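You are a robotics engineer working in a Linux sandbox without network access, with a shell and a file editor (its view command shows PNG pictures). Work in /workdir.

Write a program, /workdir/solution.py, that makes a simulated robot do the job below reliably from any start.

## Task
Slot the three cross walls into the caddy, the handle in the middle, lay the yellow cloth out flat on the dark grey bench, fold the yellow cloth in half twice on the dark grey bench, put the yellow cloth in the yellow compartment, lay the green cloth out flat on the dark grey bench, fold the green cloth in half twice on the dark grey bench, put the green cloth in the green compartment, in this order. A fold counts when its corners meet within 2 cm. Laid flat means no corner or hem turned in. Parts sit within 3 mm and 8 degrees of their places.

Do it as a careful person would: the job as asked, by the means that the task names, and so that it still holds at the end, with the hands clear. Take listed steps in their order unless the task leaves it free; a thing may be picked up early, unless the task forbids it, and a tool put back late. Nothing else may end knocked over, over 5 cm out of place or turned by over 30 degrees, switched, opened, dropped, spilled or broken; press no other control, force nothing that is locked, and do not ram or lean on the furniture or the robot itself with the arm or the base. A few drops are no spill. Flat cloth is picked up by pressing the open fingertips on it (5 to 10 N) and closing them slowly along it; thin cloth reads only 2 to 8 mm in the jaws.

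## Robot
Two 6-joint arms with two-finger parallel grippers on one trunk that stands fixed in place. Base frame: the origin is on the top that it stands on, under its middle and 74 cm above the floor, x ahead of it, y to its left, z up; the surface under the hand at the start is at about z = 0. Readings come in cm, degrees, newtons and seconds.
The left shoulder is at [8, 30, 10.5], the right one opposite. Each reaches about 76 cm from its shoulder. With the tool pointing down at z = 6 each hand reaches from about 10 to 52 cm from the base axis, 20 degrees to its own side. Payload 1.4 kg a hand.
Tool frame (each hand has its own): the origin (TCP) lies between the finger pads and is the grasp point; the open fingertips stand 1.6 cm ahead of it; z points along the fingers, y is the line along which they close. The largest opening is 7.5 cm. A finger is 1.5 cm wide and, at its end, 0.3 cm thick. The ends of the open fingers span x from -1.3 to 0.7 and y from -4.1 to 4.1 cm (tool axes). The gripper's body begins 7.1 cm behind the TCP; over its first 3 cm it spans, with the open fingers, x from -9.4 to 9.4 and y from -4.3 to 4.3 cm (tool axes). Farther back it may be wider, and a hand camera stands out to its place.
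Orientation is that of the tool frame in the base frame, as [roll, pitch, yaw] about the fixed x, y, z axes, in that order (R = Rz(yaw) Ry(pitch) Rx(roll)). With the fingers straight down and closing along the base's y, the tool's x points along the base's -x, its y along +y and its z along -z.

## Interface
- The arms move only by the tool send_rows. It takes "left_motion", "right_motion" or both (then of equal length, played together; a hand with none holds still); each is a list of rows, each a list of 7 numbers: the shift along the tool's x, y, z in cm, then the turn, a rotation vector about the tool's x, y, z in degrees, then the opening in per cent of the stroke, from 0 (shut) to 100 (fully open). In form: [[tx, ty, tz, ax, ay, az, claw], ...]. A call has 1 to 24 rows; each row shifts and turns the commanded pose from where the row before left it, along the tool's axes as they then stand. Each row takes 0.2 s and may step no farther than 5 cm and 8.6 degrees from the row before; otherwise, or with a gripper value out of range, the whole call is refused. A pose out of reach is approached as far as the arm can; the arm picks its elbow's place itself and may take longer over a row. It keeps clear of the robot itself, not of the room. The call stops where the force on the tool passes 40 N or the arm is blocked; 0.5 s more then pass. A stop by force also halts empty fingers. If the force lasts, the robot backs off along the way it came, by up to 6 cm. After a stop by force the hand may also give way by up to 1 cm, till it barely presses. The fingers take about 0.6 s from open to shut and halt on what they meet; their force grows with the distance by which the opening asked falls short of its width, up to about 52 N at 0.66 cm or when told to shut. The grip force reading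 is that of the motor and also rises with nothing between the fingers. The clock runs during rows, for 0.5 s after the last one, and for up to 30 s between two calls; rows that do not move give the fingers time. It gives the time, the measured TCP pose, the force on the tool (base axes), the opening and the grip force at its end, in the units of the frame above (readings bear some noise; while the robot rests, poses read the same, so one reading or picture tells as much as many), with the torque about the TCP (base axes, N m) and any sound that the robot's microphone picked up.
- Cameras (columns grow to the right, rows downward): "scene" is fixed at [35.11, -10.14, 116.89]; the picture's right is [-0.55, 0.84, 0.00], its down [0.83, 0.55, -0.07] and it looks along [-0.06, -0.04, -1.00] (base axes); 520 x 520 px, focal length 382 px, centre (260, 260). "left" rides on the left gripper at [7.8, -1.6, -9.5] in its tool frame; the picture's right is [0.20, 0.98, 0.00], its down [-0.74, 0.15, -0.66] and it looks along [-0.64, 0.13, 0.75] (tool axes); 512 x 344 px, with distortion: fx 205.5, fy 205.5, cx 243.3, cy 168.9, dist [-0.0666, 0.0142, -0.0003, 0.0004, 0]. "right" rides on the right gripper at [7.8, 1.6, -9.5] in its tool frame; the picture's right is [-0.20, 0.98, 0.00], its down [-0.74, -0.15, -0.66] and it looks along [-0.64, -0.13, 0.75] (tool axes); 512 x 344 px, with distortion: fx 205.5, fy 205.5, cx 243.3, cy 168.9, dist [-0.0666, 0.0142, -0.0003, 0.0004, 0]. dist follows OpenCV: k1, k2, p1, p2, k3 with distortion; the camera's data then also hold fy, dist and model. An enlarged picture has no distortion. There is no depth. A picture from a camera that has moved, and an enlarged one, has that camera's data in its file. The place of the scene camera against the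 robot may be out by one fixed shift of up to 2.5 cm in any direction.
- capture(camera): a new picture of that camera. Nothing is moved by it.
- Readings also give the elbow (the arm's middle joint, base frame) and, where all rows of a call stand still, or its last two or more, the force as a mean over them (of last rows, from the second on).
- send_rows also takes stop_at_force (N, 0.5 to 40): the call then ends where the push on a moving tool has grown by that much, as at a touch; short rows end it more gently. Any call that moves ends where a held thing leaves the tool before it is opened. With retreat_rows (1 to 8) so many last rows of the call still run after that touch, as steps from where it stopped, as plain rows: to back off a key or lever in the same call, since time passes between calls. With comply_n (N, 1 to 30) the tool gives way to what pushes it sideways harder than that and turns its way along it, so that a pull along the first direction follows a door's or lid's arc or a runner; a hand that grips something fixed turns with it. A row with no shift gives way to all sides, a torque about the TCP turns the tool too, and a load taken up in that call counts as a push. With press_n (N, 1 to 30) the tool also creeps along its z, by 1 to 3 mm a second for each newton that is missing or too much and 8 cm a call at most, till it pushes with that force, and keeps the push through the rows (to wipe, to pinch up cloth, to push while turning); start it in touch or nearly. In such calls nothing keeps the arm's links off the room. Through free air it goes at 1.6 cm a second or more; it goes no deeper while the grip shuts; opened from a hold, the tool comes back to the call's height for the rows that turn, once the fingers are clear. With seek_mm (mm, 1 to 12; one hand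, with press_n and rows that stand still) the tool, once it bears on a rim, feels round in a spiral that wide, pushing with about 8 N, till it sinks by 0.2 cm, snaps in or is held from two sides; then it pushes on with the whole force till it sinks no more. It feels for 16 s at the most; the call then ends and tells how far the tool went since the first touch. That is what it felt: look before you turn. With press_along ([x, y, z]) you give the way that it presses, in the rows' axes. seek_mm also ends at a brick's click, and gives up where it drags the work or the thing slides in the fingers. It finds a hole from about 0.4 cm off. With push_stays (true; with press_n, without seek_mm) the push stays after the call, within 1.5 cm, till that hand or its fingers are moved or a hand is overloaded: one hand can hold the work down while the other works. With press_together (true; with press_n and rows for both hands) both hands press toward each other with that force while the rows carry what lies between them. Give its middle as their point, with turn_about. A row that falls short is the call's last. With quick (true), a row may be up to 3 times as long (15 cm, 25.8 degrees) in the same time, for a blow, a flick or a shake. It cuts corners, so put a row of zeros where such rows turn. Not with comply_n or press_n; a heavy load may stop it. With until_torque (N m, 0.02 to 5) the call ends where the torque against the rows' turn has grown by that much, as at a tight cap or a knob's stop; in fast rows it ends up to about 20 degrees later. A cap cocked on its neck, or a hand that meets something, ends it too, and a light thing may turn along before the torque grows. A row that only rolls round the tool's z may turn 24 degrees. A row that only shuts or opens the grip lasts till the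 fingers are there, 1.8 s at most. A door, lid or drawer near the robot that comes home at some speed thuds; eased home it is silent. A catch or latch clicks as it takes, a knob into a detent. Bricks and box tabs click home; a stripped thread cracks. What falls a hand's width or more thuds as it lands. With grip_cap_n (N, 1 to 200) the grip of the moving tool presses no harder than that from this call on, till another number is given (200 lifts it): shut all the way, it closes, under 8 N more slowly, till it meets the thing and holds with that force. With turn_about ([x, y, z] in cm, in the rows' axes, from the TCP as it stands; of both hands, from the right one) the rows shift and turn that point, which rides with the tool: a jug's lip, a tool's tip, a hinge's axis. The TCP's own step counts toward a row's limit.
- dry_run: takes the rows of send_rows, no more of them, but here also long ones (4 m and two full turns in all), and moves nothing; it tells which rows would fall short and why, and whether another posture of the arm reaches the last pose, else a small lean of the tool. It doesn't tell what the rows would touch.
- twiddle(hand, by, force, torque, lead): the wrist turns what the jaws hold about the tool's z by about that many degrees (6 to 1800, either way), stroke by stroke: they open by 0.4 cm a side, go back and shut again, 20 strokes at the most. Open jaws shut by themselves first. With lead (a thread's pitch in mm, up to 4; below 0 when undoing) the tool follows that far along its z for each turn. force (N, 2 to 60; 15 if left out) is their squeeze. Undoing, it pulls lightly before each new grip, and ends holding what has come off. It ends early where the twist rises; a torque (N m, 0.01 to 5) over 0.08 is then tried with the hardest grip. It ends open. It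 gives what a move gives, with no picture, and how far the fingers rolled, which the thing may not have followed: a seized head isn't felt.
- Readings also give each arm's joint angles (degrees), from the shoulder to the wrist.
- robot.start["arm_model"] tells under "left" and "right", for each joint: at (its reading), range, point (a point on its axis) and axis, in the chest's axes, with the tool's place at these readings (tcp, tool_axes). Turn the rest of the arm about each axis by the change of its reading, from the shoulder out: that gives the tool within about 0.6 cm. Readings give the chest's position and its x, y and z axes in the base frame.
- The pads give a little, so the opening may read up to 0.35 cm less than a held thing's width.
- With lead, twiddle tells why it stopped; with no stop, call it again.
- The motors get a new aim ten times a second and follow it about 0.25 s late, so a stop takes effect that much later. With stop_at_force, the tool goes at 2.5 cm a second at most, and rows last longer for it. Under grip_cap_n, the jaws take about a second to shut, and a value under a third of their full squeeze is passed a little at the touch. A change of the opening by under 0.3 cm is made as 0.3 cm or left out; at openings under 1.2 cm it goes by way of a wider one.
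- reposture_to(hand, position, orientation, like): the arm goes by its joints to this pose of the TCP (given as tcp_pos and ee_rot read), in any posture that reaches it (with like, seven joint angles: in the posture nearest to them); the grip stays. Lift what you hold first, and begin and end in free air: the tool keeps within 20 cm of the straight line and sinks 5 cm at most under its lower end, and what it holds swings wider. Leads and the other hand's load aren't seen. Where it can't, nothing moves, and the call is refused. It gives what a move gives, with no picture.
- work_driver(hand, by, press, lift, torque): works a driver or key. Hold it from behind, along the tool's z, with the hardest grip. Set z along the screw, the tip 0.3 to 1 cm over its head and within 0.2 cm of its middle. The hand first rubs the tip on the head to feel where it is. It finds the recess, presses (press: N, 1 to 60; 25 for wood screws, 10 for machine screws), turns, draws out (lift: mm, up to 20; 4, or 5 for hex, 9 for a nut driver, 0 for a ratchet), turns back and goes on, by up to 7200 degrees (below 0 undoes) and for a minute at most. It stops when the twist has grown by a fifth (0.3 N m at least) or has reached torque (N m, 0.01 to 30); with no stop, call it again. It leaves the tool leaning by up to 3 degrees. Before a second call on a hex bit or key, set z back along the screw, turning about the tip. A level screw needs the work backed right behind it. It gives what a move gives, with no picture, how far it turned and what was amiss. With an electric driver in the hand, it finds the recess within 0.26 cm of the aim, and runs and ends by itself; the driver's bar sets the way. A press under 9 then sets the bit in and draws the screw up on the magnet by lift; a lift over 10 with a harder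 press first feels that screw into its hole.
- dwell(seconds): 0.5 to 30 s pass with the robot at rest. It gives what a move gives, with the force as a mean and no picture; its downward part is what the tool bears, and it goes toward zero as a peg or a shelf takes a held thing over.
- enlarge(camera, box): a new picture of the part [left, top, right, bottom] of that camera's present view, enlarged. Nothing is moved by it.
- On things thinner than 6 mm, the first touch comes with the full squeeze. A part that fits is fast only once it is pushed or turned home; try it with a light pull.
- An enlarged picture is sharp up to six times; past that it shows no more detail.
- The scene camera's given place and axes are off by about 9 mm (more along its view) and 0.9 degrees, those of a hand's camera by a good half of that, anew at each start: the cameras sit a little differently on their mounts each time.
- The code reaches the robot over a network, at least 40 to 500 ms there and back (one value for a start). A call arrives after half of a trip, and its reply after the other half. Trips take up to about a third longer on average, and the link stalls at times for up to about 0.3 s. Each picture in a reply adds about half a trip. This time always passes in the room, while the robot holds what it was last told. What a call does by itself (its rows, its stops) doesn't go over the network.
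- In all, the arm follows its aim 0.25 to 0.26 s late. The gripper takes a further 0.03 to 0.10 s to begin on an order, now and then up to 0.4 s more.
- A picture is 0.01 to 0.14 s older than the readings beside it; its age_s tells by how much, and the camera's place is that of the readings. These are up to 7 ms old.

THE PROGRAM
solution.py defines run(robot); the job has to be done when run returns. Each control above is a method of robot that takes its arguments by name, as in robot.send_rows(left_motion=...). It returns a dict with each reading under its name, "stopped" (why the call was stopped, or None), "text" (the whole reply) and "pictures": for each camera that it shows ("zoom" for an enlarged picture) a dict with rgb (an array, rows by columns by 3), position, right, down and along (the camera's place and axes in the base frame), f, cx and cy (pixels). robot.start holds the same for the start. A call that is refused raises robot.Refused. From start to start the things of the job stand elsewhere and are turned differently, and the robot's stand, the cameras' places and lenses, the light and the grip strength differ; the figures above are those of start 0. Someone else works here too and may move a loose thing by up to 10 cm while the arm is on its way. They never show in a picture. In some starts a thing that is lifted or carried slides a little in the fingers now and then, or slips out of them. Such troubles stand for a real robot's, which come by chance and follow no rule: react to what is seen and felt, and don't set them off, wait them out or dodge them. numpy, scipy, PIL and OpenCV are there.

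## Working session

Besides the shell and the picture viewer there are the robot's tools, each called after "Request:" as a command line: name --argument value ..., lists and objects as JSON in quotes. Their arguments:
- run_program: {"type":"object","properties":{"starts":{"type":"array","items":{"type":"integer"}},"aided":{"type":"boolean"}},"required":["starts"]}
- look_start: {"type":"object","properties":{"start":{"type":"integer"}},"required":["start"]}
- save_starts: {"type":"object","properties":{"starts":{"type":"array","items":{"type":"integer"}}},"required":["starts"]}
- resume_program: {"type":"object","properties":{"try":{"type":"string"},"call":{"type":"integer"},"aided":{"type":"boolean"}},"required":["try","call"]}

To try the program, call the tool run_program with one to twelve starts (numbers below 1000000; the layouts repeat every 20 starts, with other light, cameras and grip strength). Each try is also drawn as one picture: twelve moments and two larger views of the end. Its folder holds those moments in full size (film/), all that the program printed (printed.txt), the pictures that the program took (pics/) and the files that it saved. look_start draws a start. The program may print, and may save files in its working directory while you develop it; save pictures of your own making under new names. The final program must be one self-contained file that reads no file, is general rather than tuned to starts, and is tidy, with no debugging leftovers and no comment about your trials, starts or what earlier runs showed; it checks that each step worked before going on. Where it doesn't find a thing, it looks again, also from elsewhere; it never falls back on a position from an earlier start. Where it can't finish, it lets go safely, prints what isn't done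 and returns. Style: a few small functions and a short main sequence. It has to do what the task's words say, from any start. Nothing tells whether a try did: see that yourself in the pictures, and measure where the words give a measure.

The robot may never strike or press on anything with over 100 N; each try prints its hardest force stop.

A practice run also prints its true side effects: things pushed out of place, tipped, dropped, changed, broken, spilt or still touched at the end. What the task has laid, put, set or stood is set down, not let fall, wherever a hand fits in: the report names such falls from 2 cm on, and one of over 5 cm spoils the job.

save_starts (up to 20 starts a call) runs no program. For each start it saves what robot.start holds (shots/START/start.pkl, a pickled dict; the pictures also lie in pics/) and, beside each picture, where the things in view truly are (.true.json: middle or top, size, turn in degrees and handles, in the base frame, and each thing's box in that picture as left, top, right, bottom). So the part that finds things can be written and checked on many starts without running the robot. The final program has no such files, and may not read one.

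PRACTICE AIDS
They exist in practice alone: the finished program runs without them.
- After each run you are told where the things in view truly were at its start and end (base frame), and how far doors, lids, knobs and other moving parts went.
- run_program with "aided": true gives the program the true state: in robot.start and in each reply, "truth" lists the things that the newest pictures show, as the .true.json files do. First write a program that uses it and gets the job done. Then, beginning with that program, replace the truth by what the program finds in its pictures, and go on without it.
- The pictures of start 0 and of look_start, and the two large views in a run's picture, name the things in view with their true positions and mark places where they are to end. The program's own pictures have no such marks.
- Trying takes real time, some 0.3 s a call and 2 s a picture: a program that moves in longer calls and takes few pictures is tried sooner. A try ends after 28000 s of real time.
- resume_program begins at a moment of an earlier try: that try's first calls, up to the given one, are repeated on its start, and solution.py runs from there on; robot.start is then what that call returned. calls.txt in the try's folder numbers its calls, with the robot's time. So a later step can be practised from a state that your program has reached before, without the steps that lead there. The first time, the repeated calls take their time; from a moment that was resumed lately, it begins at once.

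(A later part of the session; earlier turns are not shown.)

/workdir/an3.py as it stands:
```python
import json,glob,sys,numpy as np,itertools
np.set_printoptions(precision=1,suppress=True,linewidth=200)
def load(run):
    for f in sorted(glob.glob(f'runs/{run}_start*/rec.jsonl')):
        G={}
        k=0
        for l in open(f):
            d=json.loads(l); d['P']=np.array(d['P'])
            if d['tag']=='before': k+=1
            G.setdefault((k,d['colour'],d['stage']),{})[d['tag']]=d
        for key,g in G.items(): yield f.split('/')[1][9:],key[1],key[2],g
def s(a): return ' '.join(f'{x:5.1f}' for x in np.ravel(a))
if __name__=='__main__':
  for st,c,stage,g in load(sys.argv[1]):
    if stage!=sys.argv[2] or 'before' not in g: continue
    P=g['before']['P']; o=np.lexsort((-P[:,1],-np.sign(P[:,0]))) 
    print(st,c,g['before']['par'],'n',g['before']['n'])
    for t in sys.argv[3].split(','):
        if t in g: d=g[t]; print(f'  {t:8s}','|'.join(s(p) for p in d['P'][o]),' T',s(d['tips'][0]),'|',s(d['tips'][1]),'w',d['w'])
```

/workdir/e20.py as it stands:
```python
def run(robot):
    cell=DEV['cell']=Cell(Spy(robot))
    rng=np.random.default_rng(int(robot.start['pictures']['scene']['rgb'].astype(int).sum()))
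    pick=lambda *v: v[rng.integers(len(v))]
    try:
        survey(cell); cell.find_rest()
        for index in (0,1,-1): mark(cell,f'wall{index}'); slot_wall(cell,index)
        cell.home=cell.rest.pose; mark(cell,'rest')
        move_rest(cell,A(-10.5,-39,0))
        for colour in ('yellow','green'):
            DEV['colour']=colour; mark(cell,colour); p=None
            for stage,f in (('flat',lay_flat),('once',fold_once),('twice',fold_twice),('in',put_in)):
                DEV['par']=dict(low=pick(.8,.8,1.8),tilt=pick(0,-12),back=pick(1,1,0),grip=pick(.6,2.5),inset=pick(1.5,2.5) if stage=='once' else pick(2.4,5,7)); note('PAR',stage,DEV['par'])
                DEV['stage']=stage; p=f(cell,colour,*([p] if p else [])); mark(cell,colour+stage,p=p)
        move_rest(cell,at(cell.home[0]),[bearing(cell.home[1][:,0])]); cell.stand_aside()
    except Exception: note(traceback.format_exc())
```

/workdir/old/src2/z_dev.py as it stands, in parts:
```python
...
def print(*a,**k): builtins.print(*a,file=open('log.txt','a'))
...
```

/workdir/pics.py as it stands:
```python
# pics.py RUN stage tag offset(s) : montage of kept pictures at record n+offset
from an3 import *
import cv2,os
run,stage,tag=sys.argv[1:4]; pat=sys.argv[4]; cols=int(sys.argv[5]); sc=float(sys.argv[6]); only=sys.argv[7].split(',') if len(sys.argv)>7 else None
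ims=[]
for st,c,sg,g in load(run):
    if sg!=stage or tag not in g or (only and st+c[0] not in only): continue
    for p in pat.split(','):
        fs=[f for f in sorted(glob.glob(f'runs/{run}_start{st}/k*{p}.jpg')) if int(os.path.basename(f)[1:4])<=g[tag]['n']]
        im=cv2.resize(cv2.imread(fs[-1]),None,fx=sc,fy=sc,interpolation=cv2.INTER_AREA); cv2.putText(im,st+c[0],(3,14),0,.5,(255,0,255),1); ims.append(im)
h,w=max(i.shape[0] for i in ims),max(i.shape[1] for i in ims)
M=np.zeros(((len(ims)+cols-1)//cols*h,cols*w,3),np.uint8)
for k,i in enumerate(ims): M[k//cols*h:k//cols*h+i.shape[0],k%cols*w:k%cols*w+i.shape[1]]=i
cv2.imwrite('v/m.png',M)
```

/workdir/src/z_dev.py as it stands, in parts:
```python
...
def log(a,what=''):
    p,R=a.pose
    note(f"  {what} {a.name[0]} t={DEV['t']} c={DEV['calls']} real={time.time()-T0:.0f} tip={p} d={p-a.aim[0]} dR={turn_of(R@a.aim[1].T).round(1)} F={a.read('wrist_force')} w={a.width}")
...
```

View /workdir/v/m.png

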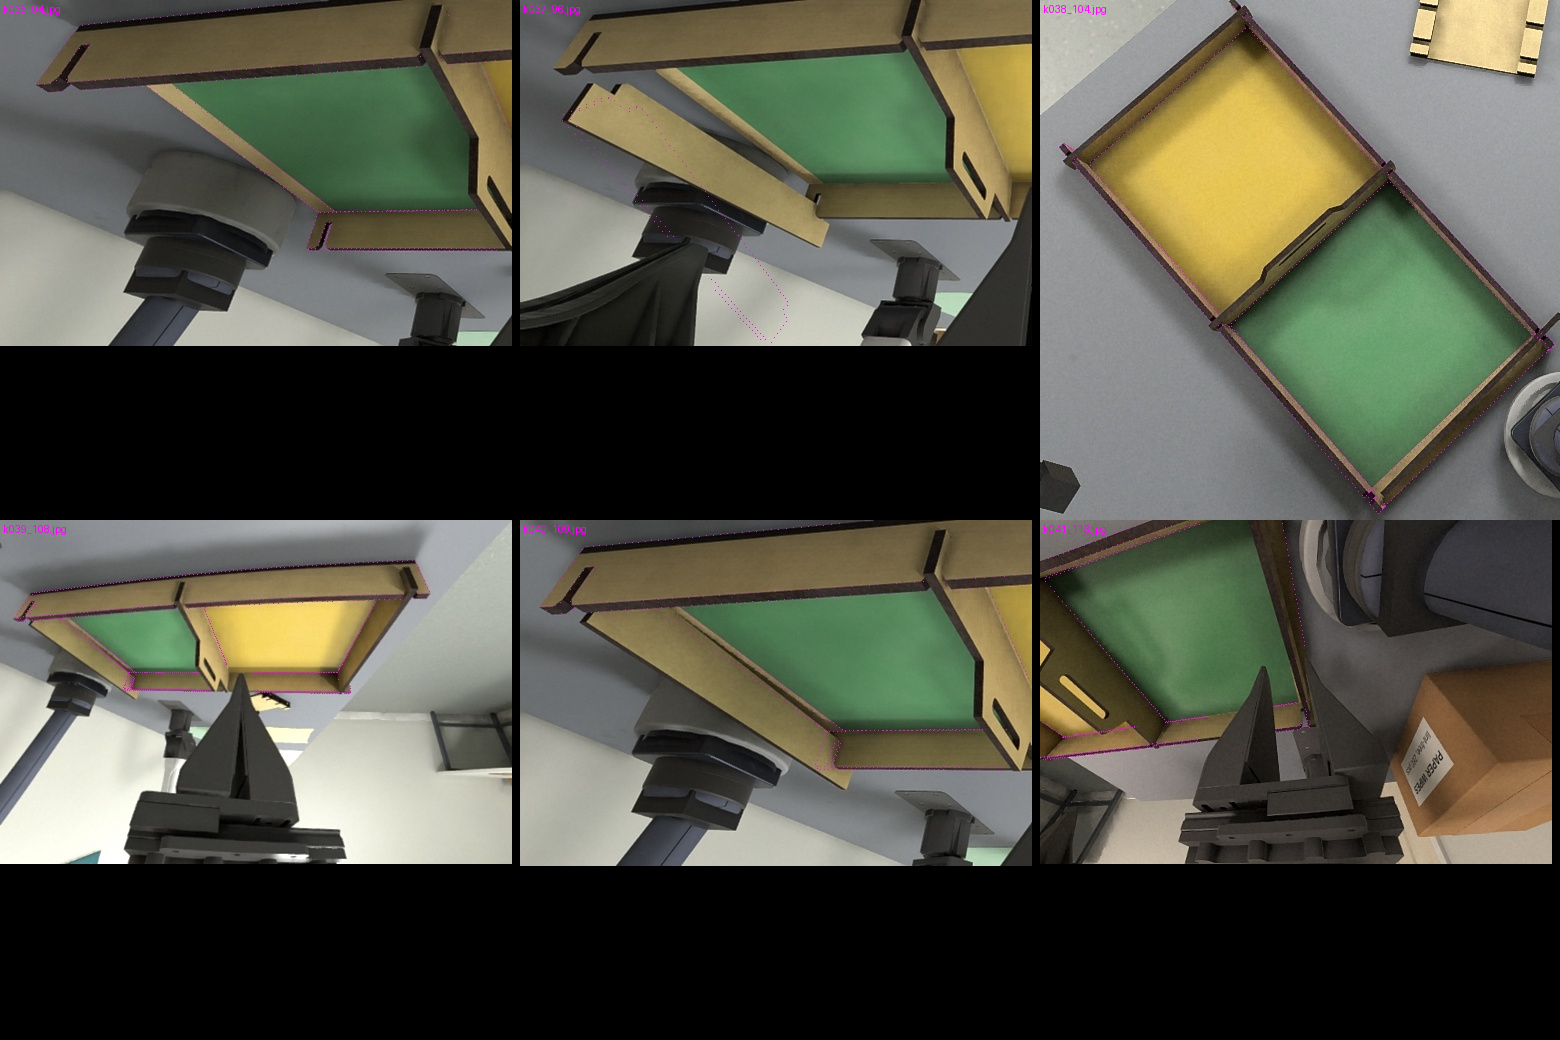

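```bash
cd /workdir; for s in 30 25 27; do echo == $s; awk '/PAR twice/{p=1} /PAR in/{p=0} p' runs/061_start$s/log.txt | awk '/hem/{q=1} /PAR/{q=0} q' | grep -E "touch|level|pinched|STOP|PAR|before" | cut -c1-190; done; python3 pics.py 061 twice pinched pir 4 0.8 20y,22g,27g,29g,30y,30g,31y,25y
```

```text
== 30
   before   w [3.05 4.86] d [ 0.2  1.1 27.7 27.9 27.9 28.1] P [-14.1  -7.4   0.2] [14.  -6.8  0.2] [13.8 -6.8  0.1] [-14.   -6.3   0.1]
  touch r t=308.9 c=165 real=476 tip=[ 43.35 -20.42   0.12] d=[-0.18  0.04  0.06] dR=[ 0.5 -0.1  0.1] F=[1.1 0.6 1.7] w=4.86
  level -0.22 push 8.0 r t=310.3 c=166 real=479 tip=[ 43.31 -20.37  -0.08] d=[-0.23  0.08 -0.14] dR=[0.6 0.  0.1] F=[-0.7 -1.4 10.3] w=4.86
  level -0.24 push 8.0 r t=311.1 c=167 real=480 tip=[ 43.35 -20.55  -0.13] d=[-0.18 -0.09 -0.16] dR=[ 0.1  0.1 -0. ] F=[-2.2 -0.9  7.1] w=4.83
  level 0.13 push 8.3 r t=311.9 c=168 real=482 tip=[ 43.33 -20.59  -0.14] d=[-0.2  -0.13 -0.14] dR=[-0.3  0.1  0. ] F=[-4.7 -0.5  7.1] w=4.86
  level 0.14 push 8.6 r t=312.8 c=169 real=485 tip=[ 43.37 -20.42  -0.09] d=[-0.17  0.04 -0.06] dR=[-0.3  0.7  0.1] F=[3.1 1.  9. ] w=4.83
  level -0.29 push 8.6 r t=313.6 c=170 real=487 tip=[ 43.35 -20.41  -0.05] d=[-0.18  0.05  0.02] dR=[-0.1  0.3  0.2] F=[ 4.3  0.7 10.6] w=4.83
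  level -0.26 push 8.6 r t=314.4 c=171 real=489 tip=[ 43.35 -20.48  -0.09] d=[-0.18 -0.02  0.01] dR=[-0.   0.   0.1] F=[-0.3  0.7  8.5] w=4.83
  pinched r t=322.8 c=173 real=514 tip=[ 41.8  -20.48   0.02] d=[ 0.67 -0.1   0.12] dR=[ 0.2 -1.9 -0.2] F=[4.8 0.  7.9] w=0.43
   pinched  w [3.05 0.41] d [ 1.3  2.6 22.8 23.7 23.8 24.6] P [-11.9  -9.2   0.1] [11.6 -6.4  0.9] [10.9 -7.   0.1] [-13.   -6.8   0.1]
   before   w [2.97 4.89] d [ 0.3  0.9 27.7 27.7 28.2 28.2] P [-14.4  -7.3   0.2] [13.8 -7.   0.2] [13.8 -6.7  0.1] [-14.   -6.6   0.1]
  touch r t=560.7 c=305 real=977 tip=[ 43.34 -21.13   0.38] d=[-0.11 -0.04  0.33] dR=[-0.1  0.1  0.3] F=[ 0.7 -0.5  1.5] w=4.89
  level -0.33 push 8.0 r t=562.1 c=306 real=982 tip=[ 43.21 -21.11  -0.07] d=[-0.24 -0.02 -0.12] dR=[-0.1  0.4  0.3] F=[ 2.2  0.  11.2] w=4.89
  level -0.20 push 8.0 r t=562.9 c=307 real=984 tip=[ 43.21 -21.32  -0.09] d=[-0.23 -0.22 -0.11] dR=[-0.3  0.1  0. ] F=[-3.5  0.   7.7] w=4.89
  level 0.11 push 8.1 r t=563.7 c=308 real=988 tip=[ 43.19 -21.32  -0.11] d=[-0.26 -0.22 -0.1 ] dR=[-0.4  0.3  0.2] F=[-4.2  0.1  5.9] w=4.89
  level 0.06 push 8.8 r t=564.5 c=309 real=991 tip=[ 43.23 -21.16  -0.1 ] d=[-0.21 -0.07 -0.07] dR=[-0.4  0.8  0.3] F=[1.2 1.  9.4] w=4.89
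  pinched r t=573.0 c=311 real=1025 tip=[ 41.67 -21.14   0.06] d=[ 0.62 -0.11  0.1 ] dR=[ 0.2 -1.8 -0.2] F=[ 5.2 -0.3  8. ] w=0.43
   pinched  w [2.97 0.43] d [ 0.9  0.9 23.9 24.1 24.7 24.9] P [-13.6  -7.6   0.2] [11.3 -6.8  0.5] [10.5 -6.8  0.1] [-13.5  -6.7   0.1]
== 25
   before   w [3.02 4.9 ] d [ 1.   3.7 27.1 27.2 27.6 27.6] P [-13.5  -7.9   0.1] [14.1 -6.9  0.1] [13.7 -3.2  0.1] [-13.2  -6.9   0.1]
  touch r t=434.0 c=245 real=671 tip=[ 43.12 -20.6    0.24] d=[-0.19  0.08  0.19] dR=[ 0.5 -0.   0.2] F=[-0.1  1.   1.4] w=4.9
  level -0.29 push 8.0 r t=435.4 c=246 real=675 tip=[ 43.05 -20.6    0.02] d=[-0.26  0.08 -0.04] dR=[0.5 0.2 0.3] F=[ 0.4  0.6 10.1] w=4.9
  level -0.22 push 8.0 r t=436.4 c=247 real=678 tip=[ 43.1  -20.77  -0.02] d=[-0.21 -0.09 -0.05] dR=[ 0.3 -0.3  0. ] F=[-3.1 -0.1  9.6] w=4.9
  level -0.15 push 8.0 r t=437.2 c=248 real=680 tip=[ 43.07 -20.81  -0.05] d=[-0.24 -0.13 -0.05] dR=[-0.1  0.1  0.1] F=[-2.2 -1.   7.3] w=4.9
  level 0.20 push 8.2 r t=438.0 c=249 real=683 tip=[ 43.07 -20.82  -0.03] d=[-0.25 -0.14  0.01] dR=[-0.3 -0.1  0.3] F=[-3.9 -0.8  7.3] w=4.9
  level 0.19 push 8.5 r t=438.8 c=250 real=686 tip=[ 43.1  -20.65   0.01] d=[-0.21  0.04  0.08] dR=[-0.3  0.4  0.3] F=[ 1.9  0.7 10.3] w=4.9
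  level -0.14 push 8.5 r t=439.6 c=251 real=688 tip=[ 43.1  -20.64   0.01] d=[-0.21  0.05  0.1 ] dR=[-0.3  0.   0.3] F=[2.8 1.3 9.1] w=4.9
  pinched r t=448.8 c=254 real=724 tip=[ 41.69 -20.9    0.13] d=[ 0.77 -0.07  0.25] dR=[ 0.1 -2.3 -0.2] F=[3.4 0.7 8.1] w=0.28
   pinched  w [3.02 0.28] d [ 2.4  3.6 22.6 23.  23.1 23.8] P [-10.7 -10.1   0.1] [11.9 -6.1  1.9] [10.7 -3.1  0.3] [-11.8  -8.    0.1]
   before   w [2.97 4.12] d [ 3.9  4.2 27.3 27.7 28.  28.2] P [-13.7  -7.7   0.1] [14.3 -6.8  0.1] [14.1 -2.9  0.1] [-13.2  -3.4   0.1]
  touch r t=723.0 c=407 real=1286 tip=[ 44.02 -22.57   0.36] d=[ 0.07 -0.13  0.3 ] dR=[-0.1 -0.7  0.4] F=[-0.6 -0.5  1.3] w=4.12
  level -0.23 push 8.0 r t=724.4 c=408 real=1288 tip=[ 43.95 -22.57  -0.02] d=[-0.   -0.13 -0.07] dR=[-0.1 -0.5  0.5] F=[-0.9  0.1  9.2] w=4.09
  level -0.18 push 8.0 r t=725.3 c=409 real=1290 tip=[ 43.93 -22.74  -0.05] d=[-0.02 -0.3  -0.08] dR=[-0.2 -0.6  0.3] F=[-3.2  0.1  8.4] w=4.09
  level -0.13 push 8.0 r t=726.1 c=410 real=1292 tip=[ 43.9  -22.73  -0.08] d=[-0.05 -0.29 -0.07] dR=[-0.5 -0.3  0.6] F=[-3.4  0.   5.8] w=4.09
  level 0.18 push 8.7 r t=727.1 c=411 real=1294 tip=[ 43.89 -22.72  -0.05] d=[-0.06 -0.28 -0.02] dR=[-0.5 -0.3  0.5] F=[-4.3 -0.9  6.2] w=4.09
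  level 0.13 push 9.3 r t=727.9 c=412 real=1295 tip=[ 43.97 -22.64  -0.04] d=[ 0.02 -0.2   0.02] dR=[-0.5  0.1  0.6] F=[1.1 0.4 9.1] w=4.09
  level -0.22 push 9.3 r t=728.7 c=413 real=1297 tip=[ 43.96 -22.57  -0.03] d=[ 0.01 -0.13  0.06] dR=[-0.3 -0.4  0.6] F=[3.4 1.1 9.9] w=4.09
  pinched r t=733.4 c=416 real=1306 tip=[ 42.73 -22.59   0.02] d=[ 0.78 -0.15  0.15] dR=[ 0.  -2.2 -0. ] F=[ 2.3 -0.7  7.1] w=0.17
   pinched  w [2.97 0.17] d [ 3.9  4.9 24.9 24.9 26.1 26.8] P [-12.9  -8.6   0.1] [11.9 -6.6  1.4] [13.3 -3.2  0.1] [-12.8  -3.7   0.1]
== 27
   before   w [3.01 4.06] d [ 0.4  1.2 27.7 27.8 28.1 28.2] P [-14.4  -7.4   0.1] [13.7 -6.8  0.1] [13.8 -6.4  0.1] [-14.   -6.3   0.1]
  touch r t=348.1 c=182 real=524 tip=[ 44.34 -21.07   0.22] d=[0.08 0.05 0.16] dR=[ 0.2 -0.2  0.5] F=[0.4 0.3 1.4] w=4.06
  level -0.28 push 8.0 r t=349.6 c=183 real=529 tip=[ 44.33 -21.04  -0.05] d=[ 0.07  0.08 -0.11] dR=[ 0.3 -0.1  0.5] F=[ 1.   0.1 11.7] w=4.06
  level -0.20 push 8.0 r t=350.5 c=184 real=532 tip=[ 44.34 -21.23  -0.07] d=[ 0.08 -0.11 -0.09] dR=[ 0.1 -0.6  0.3] F=[-2.4 -1.2 10. ] w=4.06
  level -0.12 push 8.0 r t=351.5 c=185 real=535 tip=[ 44.31 -21.24  -0.11] d=[ 0.05 -0.12 -0.1 ] dR=[ 0.1 -0.1  0.5] F=[-3.6  0.1  7.8] w=4.06
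  level 0.17 push 8.1 r t=352.4 c=186 real=537 tip=[ 44.34 -21.25  -0.1 ] d=[ 0.08 -0.13 -0.06] dR=[-0.1 -0.4  0.5] F=[-4.9 -0.2  7.8] w=4.06
  level 0.12 push 8.1 r t=353.3 c=187 real=539 tip=[ 44.34 -21.1   -0.03] d=[0.08 0.02 0.04] dR=[-0.1  0.2  0.6] F=[2.1 0.7 8.8] w=4.06
  level -0.23 push 8.1 r t=354.2 c=188 real=541 tip=[ 44.33 -21.08  -0.03] d=[0.07 0.04 0.06] dR=[0.  0.  0.6] F=[3.6 0.7 9.6] w=4.06
  pinched r t=358.5 c=191 real=553 tip=[ 43.02 -21.11   0.05] d=[ 0.76 -0.02  0.18] dR=[ 0.4 -2.  -0.2] F=[4.1 0.1 7.9] w=0.18
   pinched  w [3.01 0.18] d [ 1.2  3.3 24.4 24.6 25.9 26.1] P [-12.8  -8.7   0.2] [11.4 -5.   3.1] [13.1 -5.5  0.3] [-12.7  -7.5   0.1]
   before   w [2.99 4.9 ] d [ 0.2  1.1 27.7 27.8 28.1 28.2] P [-14.4  -7.4   0.2] [13.7 -7.   0.1] [13.8 -6.8  0.1] [-14.   -6.3   0.1]
  touch r t=626.9 c=333 real=1109 tip=[ 43.86 -21.49   0.09] d=[-0.3  -0.11  0.04] dR=[0.1 0.  0.4] F=[ 0.9 -0.5  4.9] w=4.9
  level -0.32 push 8.0 r t=628.4 c=334 real=1112 tip=[ 43.81 -21.45  -0.06] d=[-0.35 -0.07 -0.12] dR=[0.2 0.2 0.4] F=[-1.2 -0.7 11.8] w=4.9
  level -0.25 push 8.0 r t=629.3 c=335 real=1114 tip=[ 43.86 -21.68  -0.1 ] d=[-0.3  -0.3  -0.12] dR=[-0.1  0.3  0.1] F=[-2.6 -0.4  9.6] w=4.9
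  level 0.17 push 8.0 r t=630.2 c=336 real=1115 tip=[ 43.85 -21.68  -0.1 ] d=[-0.31 -0.31 -0.09] dR=[-0.3  0.2  0.2] F=[-4.5  0.1  7.3] w=4.9
  level 0.14 push 8.2 r t=631.1 c=337 real=1117 tip=[ 43.83 -21.53  -0.06] d=[-0.33 -0.15 -0.03] dR=[-0.4  1.   0.4] F=[ 2.5  1.  11.4] w=4.9
  level -0.40 push 8.2 r t=632.0 c=338 real=1119 tip=[ 43.82 -21.55  -0.04] d=[-0.34 -0.17  0.02] dR=[-0.1  0.2  0.3] F=[ 4.   1.1 12.1] w=4.9
  level -0.27 push 8.2 r t=632.9 c=339 real=1121 tip=[ 43.83 -21.66  -0.06] d=[-0.33 -0.28  0.04] dR=[-0.1  0.   0.1] F=[-0.3 -0.3  9.2] w=4.9
  pinched r t=641.5 c=341 real=1141 tip=[ 42.4  -21.48   0.04] d=[ 0.64 -0.16  0.13] dR=[ 0.6 -1.9 -0.2] F=[ 3.3 -1.   8.9] w=0.48
   pinched  w [2.99 0.45] d [ 0.9  1.  24.2 24.3 24.8 24.9] P [-13.5  -7.7   0.2] [11.4 -6.5  0.8] [10.8 -6.7  0.1] [-13.4  -6.7   0.1]
```

View /workdir/v/m.png

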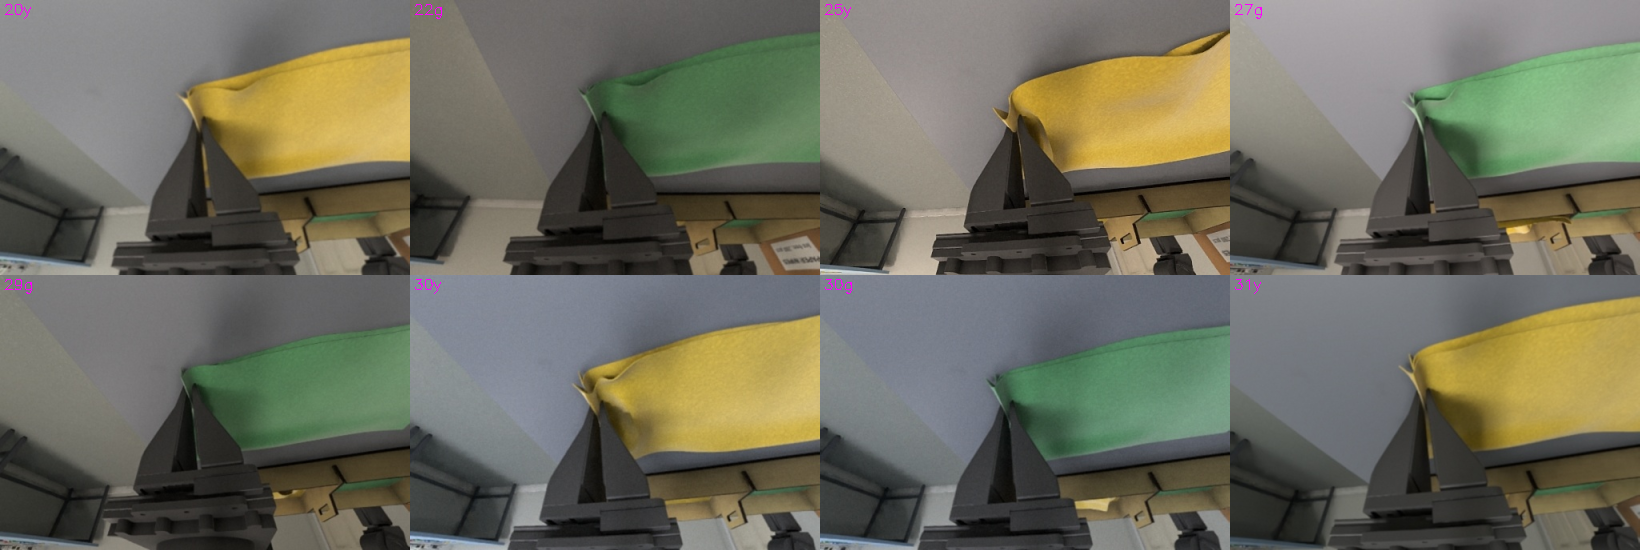

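```bash
cd /workdir; cat > an9.py <<'E'
import re,glob,sys,numpy as np
np.set_printoptions(precision=1,suppress=True,linewidth=200)
R=[]
for run in sys.argv[1:]:
  for f in sorted(glob.glob(f'runs/{run}_start*/log.txt')):
    for l in open(f):
        m=re.match(r'  see (\w+) at \[(.*?)\] (\S+) size \[(.*?)\] area (\d+) (.*?)TRUE open (\S+) top (\S+) d \[(.*?)\]',l)
        if m: R.append((f.split('/')[1][9:]+m[1][0],np.array(m[2].split(),float),np.array(m[4].split(),float),int(m[5]),float(m[7]),float(m[8]),np.array(m[9].split(),float),m[6]))
flat=[r for r in R if r[6][0]>26 and r[1][1]>-42]
S=np.array([[*sorted(r[2]),r[3]] for r in flat]); print('flat',len(S),S.min(0),S.mean(0),S.max(0))
print('strips'); 
for r in sorted([r for r in R if r[6][1]<8 and r[6][2]>20],key=lambda r:r[6][1])[::2]: print(r[0],np.sort(r[2]),r[3],r[6][:2],r[5],r[7])
print('packets')
for r in sorted([r for r in R if r[6][5]<10],key=lambda r:r[6][5]): print(r[0],r[2],r[3],r[6][5],r[5],r[7])
E
python3 an9.py 061; cat src/c_view.py
```

```text
flat 25 [ 28.6  28.9 766. ] [ 28.8  29.1 775.9] [ 29.   29.5 783. ]
strips
20y [14.4 28.5] 384 [0.2 0.8] 1.2 
21y [14.6 28.6] 387 [0.2 0.9] 1.3 
22g [14.5 28.6] 381 [0.2 0.9] 1.3 
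29y [14.3 28.6] 384 [0.5 0.9] 1.4 
30g [14.2 28.5] 381 [0.4 0.9] 1.4 
31y [14.7 28.5] 384 [0.2 0.9] 1.3 
22g [14.5 28.7] 386 [0.4 1. ] 1.4 
27g [14.7 28.8] 388 [0.2 1. ] 1.4 
29g [14.4 29.2] 386 [0.5 1. ] 1.5 
22y [14.5 28.6] 384 [0.6 1.1] 1.5 
27g [14.4 28.8] 389 [0.2 1.1] 1.4 
29g [14.5 29. ] 389 [0.5 1.1] 1.6 
31g [14.7 28.9] 390 [0.2 1.1] 1.4 
27y [14.5 28.8] 384 [0.4 1.2] 1.4 
31g [14.7 28.8] 389 [0.2 1.2] 1.3 
23g [14.6 28.6] 388 [0.4 1.3] 1.4 
23y [14.4 27.9] 358 [0.7 2.6] 2.2 
26y [14.4 28.5] 371 [1.1 3.6] 2.0 
34g [14.4 28.5] 368 [0.9 3.6] 1.9 
20g [14.3 28.5] 370 [0.8 3.7] 1.9 
21g [14.4 28.8] 374 [1.4 3.7] 1.4 
25y [14.6 28.3] 373 [1.  3.7] 1.9 
26g [14.6 28.6] 375 [1.  3.7] 1.8 
26g [14.6 28.3] 374 [0.9 3.7] 1.9 
35y [14.7 28.5] 374 [1.  3.7] 1.9 
35g [14.5 28.4] 369 [0.9 3.7] 1.9 
20g [14.4 28.6] 369 [0.8 3.8] 1.9 
34y [14.6 28.5] 370 [1.1 3.8] 1.7 
20g [14.4 28.6] 372 [0.8 3.9] 1.9 
34y [14.7 28.4] 371 [1.1 4. ] 2.0 
25g [14.2 28.6] 373 [3.9 4.3] 1.3 
23y [14.2 29. ] 347 [0.6 4.7] 3.0 
packets
29g [14.6 14.6] 197 1.5 1.9 
22g [14.4 14.7] 195 1.6 1.6 
30g [14.4 14.5] 193 1.7 1.5 
30g [14.4 14.4] 192 1.7 1.5 
22g [14.6 14.7] 195 1.8 1.6 
29g [14.7 14.7] 197 1.8 1.6 
20y [14.6 14.4] 195 1.9 1.6 
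20y [14.6 14.5] 196 2.0 1.7 
27g [14.8 14.7] 197 2.3 1.7 
23g [14.6 15.2] 202 2.4 2.2 
31y [14.6 14.5] 195 2.5 2.0 
23g [14.7 15.4] 203 2.6 2.4 
31y [14.3 14.5] 194 2.6 1.9 
31g [14.7 14.8] 198 2.7 3.3 
27g [14.7 14.5] 198 2.8 1.9 
29y [15.3 14.3] 196 2.9 1.9 
29y [15.1 14.4] 198 2.9 1.7 
31g [14.8 14.7] 197 2.9 3.3 
30y [14.2 14.8] 195 3.6 2.2 
30y [14.1 15.1] 193 3.6 2.2 
34y [14.4 14.5] 187 4.1 3.9 
34g [14.2 14. ] 185 4.2 2.4 
34g [14.2 14.3] 185 4.2 2.3 
26y [14.6 14.4] 191 4.4 2.6 
34y [14.2 14.5] 188 4.5 3.5 
26y [14.6 14.4] 191 4.6 2.5 
26g [15.  14.5] 194 4.6 3.0 
26g [14.8 14.6] 193 4.7 2.8 
35g [14.5 14.4] 186 4.7 3.7 
25y [15.2 14.2] 194 5.6 2.8 
25y [15.8 14. ] 196 5.7 3.5 
21g [14.6 14.2] 187 6.0 3.2 
35g [14.3 14.5] 185 6.0 2.5 
21g [14.8 14.1] 186 6.7 3.0 
22y [17.4 15.1] 212 8.2 4.6 
22y [17.4 15. ] 212 8.4 3.2 


# ---------------------------------------------------------------- cameras


class View(Placed):
    """A picture and its camera."""

    def __init__(self, picture):
        self.rgb = np.ascontiguousarray(picture['rgb'], np.uint8)
        self.origin = np.array(picture['position'], float)
        self.axes = Rotation.from_matrix(np.column_stack([picture[k] for k in ('right', 'down', 'along')])).as_matrix()
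        self.focal = np.array([picture['f'], picture.get('fy', picture['f'])], float)
        self.centre = np.array([picture['cx'], picture['cy']], float) - .5
        self.lens = np.array(picture.get('dist', np.zeros(5)), float)
        self.size = np.array(self.rgb.shape[1::-1])

    def bend(self, q):
        """Lens distortion of normalised picture points."""
        k1, k2, p1, p2, k3 = self.lens
        x, y = q[..., 0], q[..., 1]
        r = np.minimum(x * x + y * y, 4)
        return np.stack([x * k + 2 * p1 * x * y + p2 * (r + 2 * x * x), y * k + p1 * (r + 2 * y * y) + 2 * p2 * x * y], -1)

    def pixels(self, points):
        local = (np.asarray(points) - self.origin) @ self.axes
        return self.centre + self.focal * self.bend(local[..., :2] / np.maximum(local[..., 2:], 1e-3))

    def rays(self, pixels):
        goal = q = (np.asarray(pixels) - self.centre) / self.focal
        for _ in range(12):
            q = q + goal - self.bend(q)
        return np.concatenate([q, np.ones_like(q[..., :1])], -1) @ self.axes.T

    def ground(self, pixels, z=0.):
        rays = self.rays(pixels)
        return self.origin + rays * (z - self.origin[2]) / rays[..., 2:]

    def holds(self, pixels, border=1):
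        return ((pixels >= border) & (pixels <= self.size - 1 - border)).all(-1)

    def sample(self, points, image=None):
        """The colours (or the values of `image`) seen at a two-dimensional array of points."""
        pixels = np.clip(self.pixels(points), -9, 9999).astype(np.float32)
        return cv2.remap(self.rgb if image is None else image, pixels[..., 0], pixels[..., 1], cv2.INTER_LINEAR)


def true_eye(arm):
    """The hand's camera as it truly sits on the tool."""
    return arm.eye.carried(ORIGIN, (arm.error[9:12], turn(arm.error[12:])))


def reading_of(arm, view):
    """What the arm read when its camera took this picture."""
    return carried(ORIGIN, arm.eye.pose, view.pose)


def mounted(arm, view):
    """A hand camera's picture, with the camera where it truly was."""
    return view.placed(*true_eye(arm).carried(ORIGIN, arm.true(reading_of(arm, view))).pose)


def capture(robot, camera):
    return View(robot.capture(camera=camera)['pictures'][camera])


def enlarge(robot, camera, view, points):
    """A new picture of the part of `view` that holds the points."""
    pixels = view.pixels(points).reshape(-1, 2)
    half = np.clip((np.ptp(pixels, axis=0) / view.size).max() / 2, 1 / 12, 1 / 2) * view.size
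    middle = np.clip((pixels.min(0) + pixels.max(0)) / 2, half, view.size - half)
    box = [int(round(v)) for v in (*(middle - half), *(middle + half))]
    return View(robot.enlarge(camera=camera, box=box)['pictures']['zoom'])


def look(arm, points=None):
    """A new picture from the hand, enlarged round the points."""
    if points is None:
        return mounted(arm, capture(arm.robot, arm.name))
    eye = true_eye(arm).carried(ORIGIN, arm.pose)
    return enlarge(arm.robot, arm.name, eye, points).carried(arm.eye.carried(ORIGIN, arm.reading).pose, eye.pose)


def viewpoint(arm, points, merit, leans=(10, 25, 40), clear=0.):
    """A pose on the arm's own side from which its camera shows the points, along a line of sight of high `merit`."""
    middle, found = points.mean(0), []
    for radius, angle, height in itertools.product(range(20, 51, 5), range(-110, 111, 10), (11, 18)):
        tip = at(arm.base + radius * heading(angle), height)
        if tip[1] * arm.side < 11 or dist(tip, (0, 0)) < 22 or min(dist(tip, p) for p in points) < clear:
            continue
        for lean, skew in itertools.product(leans, (-50, -25, 0, 25, 50)):
            pose = tip, tool(bearing(middle - tip) + skew, lean)
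            view = arm.eye.carried(ORIGIN, pose)
            pixels, way = view.pixels(points), middle - view.origin
            shown = view.holds(pixels, 10) & (pixels[:, 1] < np.clip(abs(pixels[:, 0] - view.centre[0]) + 90, 125, 230))
            if dist(view.origin, arm.base) > 13:
                found.append((shown.mean() + merit(unit(way)) - np.linalg.norm(way) / 100, len(found), pose))
    return next(pose for _, _, pose in sorted(found, reverse=True) if arm.margin(*pose) > 6)
```

```bash
cd /workdir; grep -n "def fold_once" -A8 old/src9/h_cloth.py; cat mockc.py; cat mk.sh ed.py; grep -n "def tints" -A22 src/d_fit.py; grep -n "def ground_grid" -A8 src/d_fit.py; grep -n "def within" -A6 src/d_fit.py; cat e20.py | tail -15
```

```text
294:def fold_once(cell, colour, patch):
295-    lean = least_lean(cell.left, [(patch.corners[0] + patch.axes @ [-1.5, -1.3, 2], patch.angle - 90)])
296-    return fold(cell, colour, patch, {cell.left: (2.5, -90, lean + 2, 10), cell.right: (2.5, -90, 5, 5)})
297-
298-
299-def fold_twice(cell, colour, patch):
300-    place = at([cell.right.base[0] + 26, cell.caddy.origin[1] - 22.5])
301-    for _ in range(3):
302-        swivel(cell, patch, place, 90 * (patch.size[1] > patch.size[0]))
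# whole pipeline offline, with a made-up cloth
import sys,pickle,os,numpy as np
from mock import Mock
def go(n,show):
    g={}; exec(open('/workdir/solution.py').read(),g); os.chdir('/workdir'); m=Mock(n)
    os.makedirs('/tmp/mock',exist_ok=True); os.chdir('/tmp/mock'); os.system('rm -f *')
    fit0=g['fit']
    g['fit']=lambda v,b,w,o=(),**k: fit0(v,b,w,o,**k) if v.size[0]==v.size[1] else (b,.5)
    g['Arm'].width=property(lambda a: float(a.read('gripper_width')) if a.read('gripper_width')>.25 else type('W',(float,),{'__lt__':lambda s,o:o>.3,'__gt__':lambda s,o:True})(.4))
    g['solve_errors']=lambda arms,s,c:(c,[1]*6)
    S={}
    def see(cell,colour,expected,toward=0.):
        cell.stand_aside(); st=g['DEV']['stage']; k=S[colour,st]=S.get((colour,st),0)+1
        s,off={'flat':((28,28),0),'once':((14,28),-7),'twice':((28,14),0) if k==1 else ((14,14),-7),'in':((14,14),0)}[st]
        if st=='flat': expected=g['fold_place'](cell)
        return g['Patch'](g['ground_grid']((-s[0]/2,-s[1]/2),(s[0]/2,s[1]/2),.2).reshape(-1,3)@g['turn']([0,0,-ANG])+expected+[off,0,0],toward)
    g['see_cloth']=see; g['sight_hem']=lambda cell,v,c,corner,o,i,s,d=0:corner+i*s; g['tr']=lambda *a:None
    if SKIP: g['slot_wall']=lambda cell,i:(cell.slotted.append(i),cell.waiting.pop(),setattr(cell,'rest',g['rest_with'](cell.waiting).placed(*cell.rest.pose)))
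    g['run'](m); L=[l for l in open('log.txt') if l.startswith(('##','== move','Trou','  File')) or 'Error' in l or 'Trouble' in l]; print(n,''.join(L)[-show:])
ANG=float(os.environ.get('ANG',0)); SKIP=int(os.environ.get('SKIP',1))
for n in sys.argv[2:]: go(int(n),int(sys.argv[1]))
cd /workdir; cat src/[a-y]_*.py src/z_dev.py $1 > solution.py
def sub(f,a,b,n=1):
    f='/workdir/src/'+f
    s=open(f).read(); assert s.count(a)>=1,(f,a); assert n==0 or s.count(a)==1,(f,a,s.count(a)); open(f,'w').write(s.replace(a,b))
def cut(f,a,b,new):
    "replace from the start of a up to the start of b (b=None: to the end)"
    f='/workdir/src/'+f
    s=open(f).read(); i=s.index(a); j=len(s) if b is None else s.index(b,i+1); open(f,'w').write(s[:i]+new+s[j:])
170:def tints(view):
171-    """How yellow, how green and how brown each pixel is, from 0 to 1."""
172-    r, g, b = cv2.GaussianBlur(view.rgb.astype(np.float32), (0, 0), .7).transpose(2, 0, 1)
173-    warm, green = (np.minimum(r, g) - b) / (np.maximum(r, g) + 20), (g - np.maximum(r, b)) / (g + 20)
174-    return {'yellow': np.clip((warm - .2) / .12, 0, 1) * (r > .92 * g) * (g > .68 * r),
175-            'green': np.clip((green - .06) / .08, 0, 1),
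176-            'brown': np.clip(((r - b) / (r + 20) - .1) / .1, 0, 1) * (r > g)}
177-
178-
179-def ground_grid(low, high, cell, z=0.):
180-    x, y = np.meshgrid(np.arange(low[0], high[0], cell), np.arange(low[1], high[1], cell), indexing='ij')
181-    return np.stack([x, y, np.full_like(x, z)], -1)
182-
183-
184-def within(local, half_x, half_y, middle_x=0.):
185-    return 1. * (abs(local[..., 0] - middle_x) < half_x) * (abs(local[..., 1]) < half_y)
186-
187-
188-def best_match(grid, maps, pattern, reach, angles):
189-    """The place, turn and score at which `pattern` (a weight for each map, from a thing's own x and y) fits best."""
190-    cell = grid[1, 0, 0] - grid[0, 0, 0]
191-    reach = round(reach / cell) * cell
192-    around, found = ground_grid((-reach, -reach), (reach + cell / 2,) * 2, cell), []
179:def ground_grid(low, high, cell, z=0.):
180-    x, y = np.meshgrid(np.arange(low[0], high[0], cell), np.arange(low[1], high[1], cell), indexing='ij')
181-    return np.stack([x, y, np.full_like(x, z)], -1)
182-
183-
184-def within(local, half_x, half_y, middle_x=0.):
185-    return 1. * (abs(local[..., 0] - middle_x) < half_x) * (abs(local[..., 1]) < half_y)
186-
187-
184:def within(local, half_x, half_y, middle_x=0.):
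185-    return 1. * (abs(local[..., 0] - middle_x) < half_x) * (abs(local[..., 1]) < half_y)
186-
187-
188-def best_match(grid, maps, pattern, reach, angles):
189-    """The place, turn and score at which `pattern` (a weight for each map, from a thing's own x and y) fits best."""
190-    cell = grid[1, 0, 0] - grid[0, 0, 0]
    cell=DEV['cell']=Cell(Spy(robot))
    rng=np.random.default_rng(int(robot.start['pictures']['scene']['rgb'].astype(int).sum()))
    pick=lambda *v: v[rng.integers(len(v))]
    try:
        survey(cell); cell.find_rest()
        for index in (0,1,-1): mark(cell,f'wall{index}'); slot_wall(cell,index)
        cell.home=cell.rest.pose; mark(cell,'rest')
        move_rest(cell,A(-10.5,-39,0))
        for colour in ('yellow','green'):
            DEV['colour']=colour; mark(cell,colour); p=None
            for stage,f in (('flat',lay_flat),('once',fold_once),('twice',fold_twice),('in',put_in)):
                DEV['par']=dict(low=pick(.8,.8,1.8),tilt=pick(0,-12),back=pick(1,1,0),grip=pick(.6,2.5),inset=pick(1.5,2.5) if stage=='once' else pick(2.4,5,7)); note('PAR',stage,DEV['par'])
                DEV['stage']=stage; p=f(cell,colour,*([p] if p else [])); mark(cell,colour+stage,p=p)
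        move_rest(cell,at(cell.home[0]),[bearing(cell.home[1][:,0])]); cell.stand_aside()
    except Exception: note(traceback.format_exc())
```

```bash
cd /workdir; cat src/d_fit.py | sed -n 1,110p; ls shots | head -50; ls shots/12/pics
```

```text
# ---------------------------------------------------------------- finding the plywood parts

BENCH, WOOD, LIT_WOOD, CUT, YELLOW, GREEN, HIDDEN = range(7)
COLOURS = np.array([[120, 117, 125], [140, 110, 55], [220, 180, 105], [62, 44, 38], [220, 178, 50], [85, 145, 85], [0, 0, 0.]])
CONTRAST = np.array([[.25, .25, .25], [1, -1, 0], [.5, .5, -1]]).T
PITCH = 18.8
SEEN = .17  # the share of its edges that a picture must show of a thing


class Body(Placed):
    """A thing made of boxes (x, y and z range, and what its x, y and z faces show)."""

    def __init__(self, boxes):
        self.boxes, (self.origin, self.axes) = boxes, ORIGIN
        spans = np.sort(np.array([box[:3] for box in boxes], float))
        self.low, self.high, self.faces = spans[..., 0], spans[..., 1], np.array([box[3] for box in boxes])

    def point(self, *local):
        return self.origin + self.axes @ np.array(local, float)

    def corners(self):
        return np.array([self.point(*p) for p in itertools.product(*zip(self.low.min(0), self.high.max(0)))])

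    def gap(self, point):
        local = (point - self.origin) @ self.axes
        return np.linalg.norm(local - np.clip(local, self.low, self.high), axis=1).min()

    def cast(self, origin, rays):
        """How far each ray goes to this body, and what it meets there."""
        start, rays = (origin - self.origin) @ self.axes, (rays @ self.axes)[:, None] + 1e-9
        a, b = (self.low - start) / rays, (self.high - start) / rays
        near = np.minimum(a, b)
        depth = np.where((near.max(-1) < np.maximum(a, b).min(-1)) & (near.max(-1) > 0), near.max(-1), np.inf)
        box, each = depth.argmin(1), np.arange(len(depth))
        return depth[each, box], self.faces[box, near[each, box].argmax(-1)]

    def edges(self, step):
        """Points along all box edges, and the edges' directions."""
        points, ways = [], []
        for low, high in zip(self.low, self.high):
            for k in range(3):
                count = int(round((high[k] - low[k]) / step))
                spans = [(low[i], high[i]) if high[i] - low[i] > .05 else (high[i],) for i in range(3)]
                spans[k] = low[k] + (np.arange(count) + .5) / max(count, 1) * (high[k] - low[k])
                grid = np.stack(np.meshgrid(*spans), -1).reshape(-1, 3)
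                points.append(grid)
                ways.append(np.tile(np.eye(3)[k], (len(grid), 1)))
        return self.origin + np.concatenate(points) @ self.axes.T, np.concatenate(ways) @ self.axes.T


UPRIGHT = (CUT, WOOD, CUT)
CADDY = Body([((-20.2, 20.2), (-9.2, 9.2), (0, .5), (CUT, WOOD, LIT_WOOD)),
              ((.35, 18.5), (-9.1, 9.1), (.5, .52), (YELLOW,) * 3), ((-18.5, -.35), (-9.1, 9.1), (.5, .52), (GREEN,) * 3)]
             + [(x, (side * 9.2, side * 9.7), z, UPRIGHT) for side in (-1, 1)
                for x, z in [((-20.2, 20.2), (0, 1.5))] + [((end * a, end * b), (1.5, 4)) for end in (-1, 1)
                                                           for a, b in ((.3, PITCH - .3), (PITCH + .3, 20.2))]])
END_WALL = Body([((-9.1, 9.1), (-.25, .25), (0, 1), UPRIGHT), ((-10.1, 10.1), (-.25, .25), (1, 3.5), UPRIGHT)])
HANDLE_WALL = Body(END_WALL.boxes + [((-3.45, 3.45), (-.25, .25), (5.3, 6.2), (HIDDEN, WOOD, CUT)),
                                     ((-4.2, 4.2), (-.25, .25), (3.5, 4.4), (HIDDEN, WOOD, CUT))]
                   + [((side * 2.6, side * 3.7), (-.25, .25), (4.4, 5.3), (HIDDEN, WOOD, HIDDEN)) for side in (-1, 1)])
REST = Body([((-5.6, 5.6), (-4.3, 4.3), (0, .5), (CUT, CUT, WOOD))]
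            + [((side * 4, side * 5.6), (-4.3, 4.3), (.5, 1.5), (WOOD, WOOD, WOOD)) for side in (-1, 1)])
PLACES = {-3.2: END_WALL, 0: HANDLE_WALL, 3.2: END_WALL}


def rest_with(places):
    """The rest with walls standing at these places across it."""
    return Body(REST.boxes + [(x, np.add(y, place), np.add(z, .5), faces)
                              for place in places for x, y, z, faces in PLACES[place].boxes])


def hand_of(arm):
    """The gripper, as something that hides what is behind it."""
    half = arm.width / 2
    return Body([((back, .9), (side * (half - .1), side * (half + thick)), z, (HIDDEN,) * 3) for side in (-1, 1)
                 for back, thick, z in ((-1.5, .9, (-2, .2)), (-2.2, 1.5, (-4.5, -2)), (-4, 2.6, (-9, -4.5)))]
                + [((-4.5, 1.5), (-5.5, 5.5), (-20, -8.5), (HIDDEN,) * 3)]).placed(*arm.pose)


def outline(view, body, others, step):
    """The edge points of `body` that show: points, pixels, normals in the picture and the change of colour there."""
    points, ways = body.edges(step)
    pixels = view.pixels(points)
    along = view.pixels(points + .05 * ways) - pixels
    normals = along[:, ::-1] * [1, -1] / (np.linalg.norm(along, axis=1, keepdims=True) + 1e-9)
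    depth = (points - view.origin) @ view.axes[:, 2]
    keep = view.holds(pixels, 3) & (depth > 2)
    points, pixels, normals, depth = points[keep], pixels[keep], normals[keep], depth[keep]
    seen, near = [], []
    for side in (-.3, .3):
        rays = view.rays(pixels + side * normals)
        ranges, faces = np.array([b.cast(view.origin, rays) for b in (body, *others)]).transpose(1, 0, 2)
        near.append(ranges.min(0))
        seen.append(np.where(np.isinf(near[-1]), BENCH, faces[ranges.argmin(0), np.arange(len(rays))]).astype(int))
    keep = (seen[0] != seen[1]) & (np.maximum(*seen) < HIDDEN) & (abs(np.minimum(*near) - depth) < .25)
    before, after = COLOURS[seen[0][keep]], COLOURS[seen[1][keep]]
    change = (after - before) @ CONTRAST / (before + after).mean(1, keepdims=True) * 2
    return points[keep], pixels[keep], normals[keep], change


def edge_strength(view, pixels, normals, change, offsets, blur):
    """How well the picture shows each expected edge at each offset along its normal."""
    image = view.rgb.astype(np.float32)
    spots = (pixels[:, None] + offsets[:, None] * normals[:, None]).astype(np.float32)
    profiles = cv2.remap(cv2.GaussianBlur(image, (0, 0), .5), spots[..., 0], spots[..., 1], cv2.INTER_CUBIC,
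                         borderMode=cv2.BORDER_REPLICATE)
    spacing = offsets[1] - offsets[0]
    light = ndimage.gaussian_filter1d(profiles.mean(-1), 6 * blur / spacing, axis=1) + 10
0
1
10
11
12
13
14
15
16
17
18
19
2
3
4
5
6
7
8
9
000_left.json
000_left.png
000_left.true.json
000_right.json
000_right.png
000_right.true.json
000_scene.json
000_scene.png
000_scene.true.json
```

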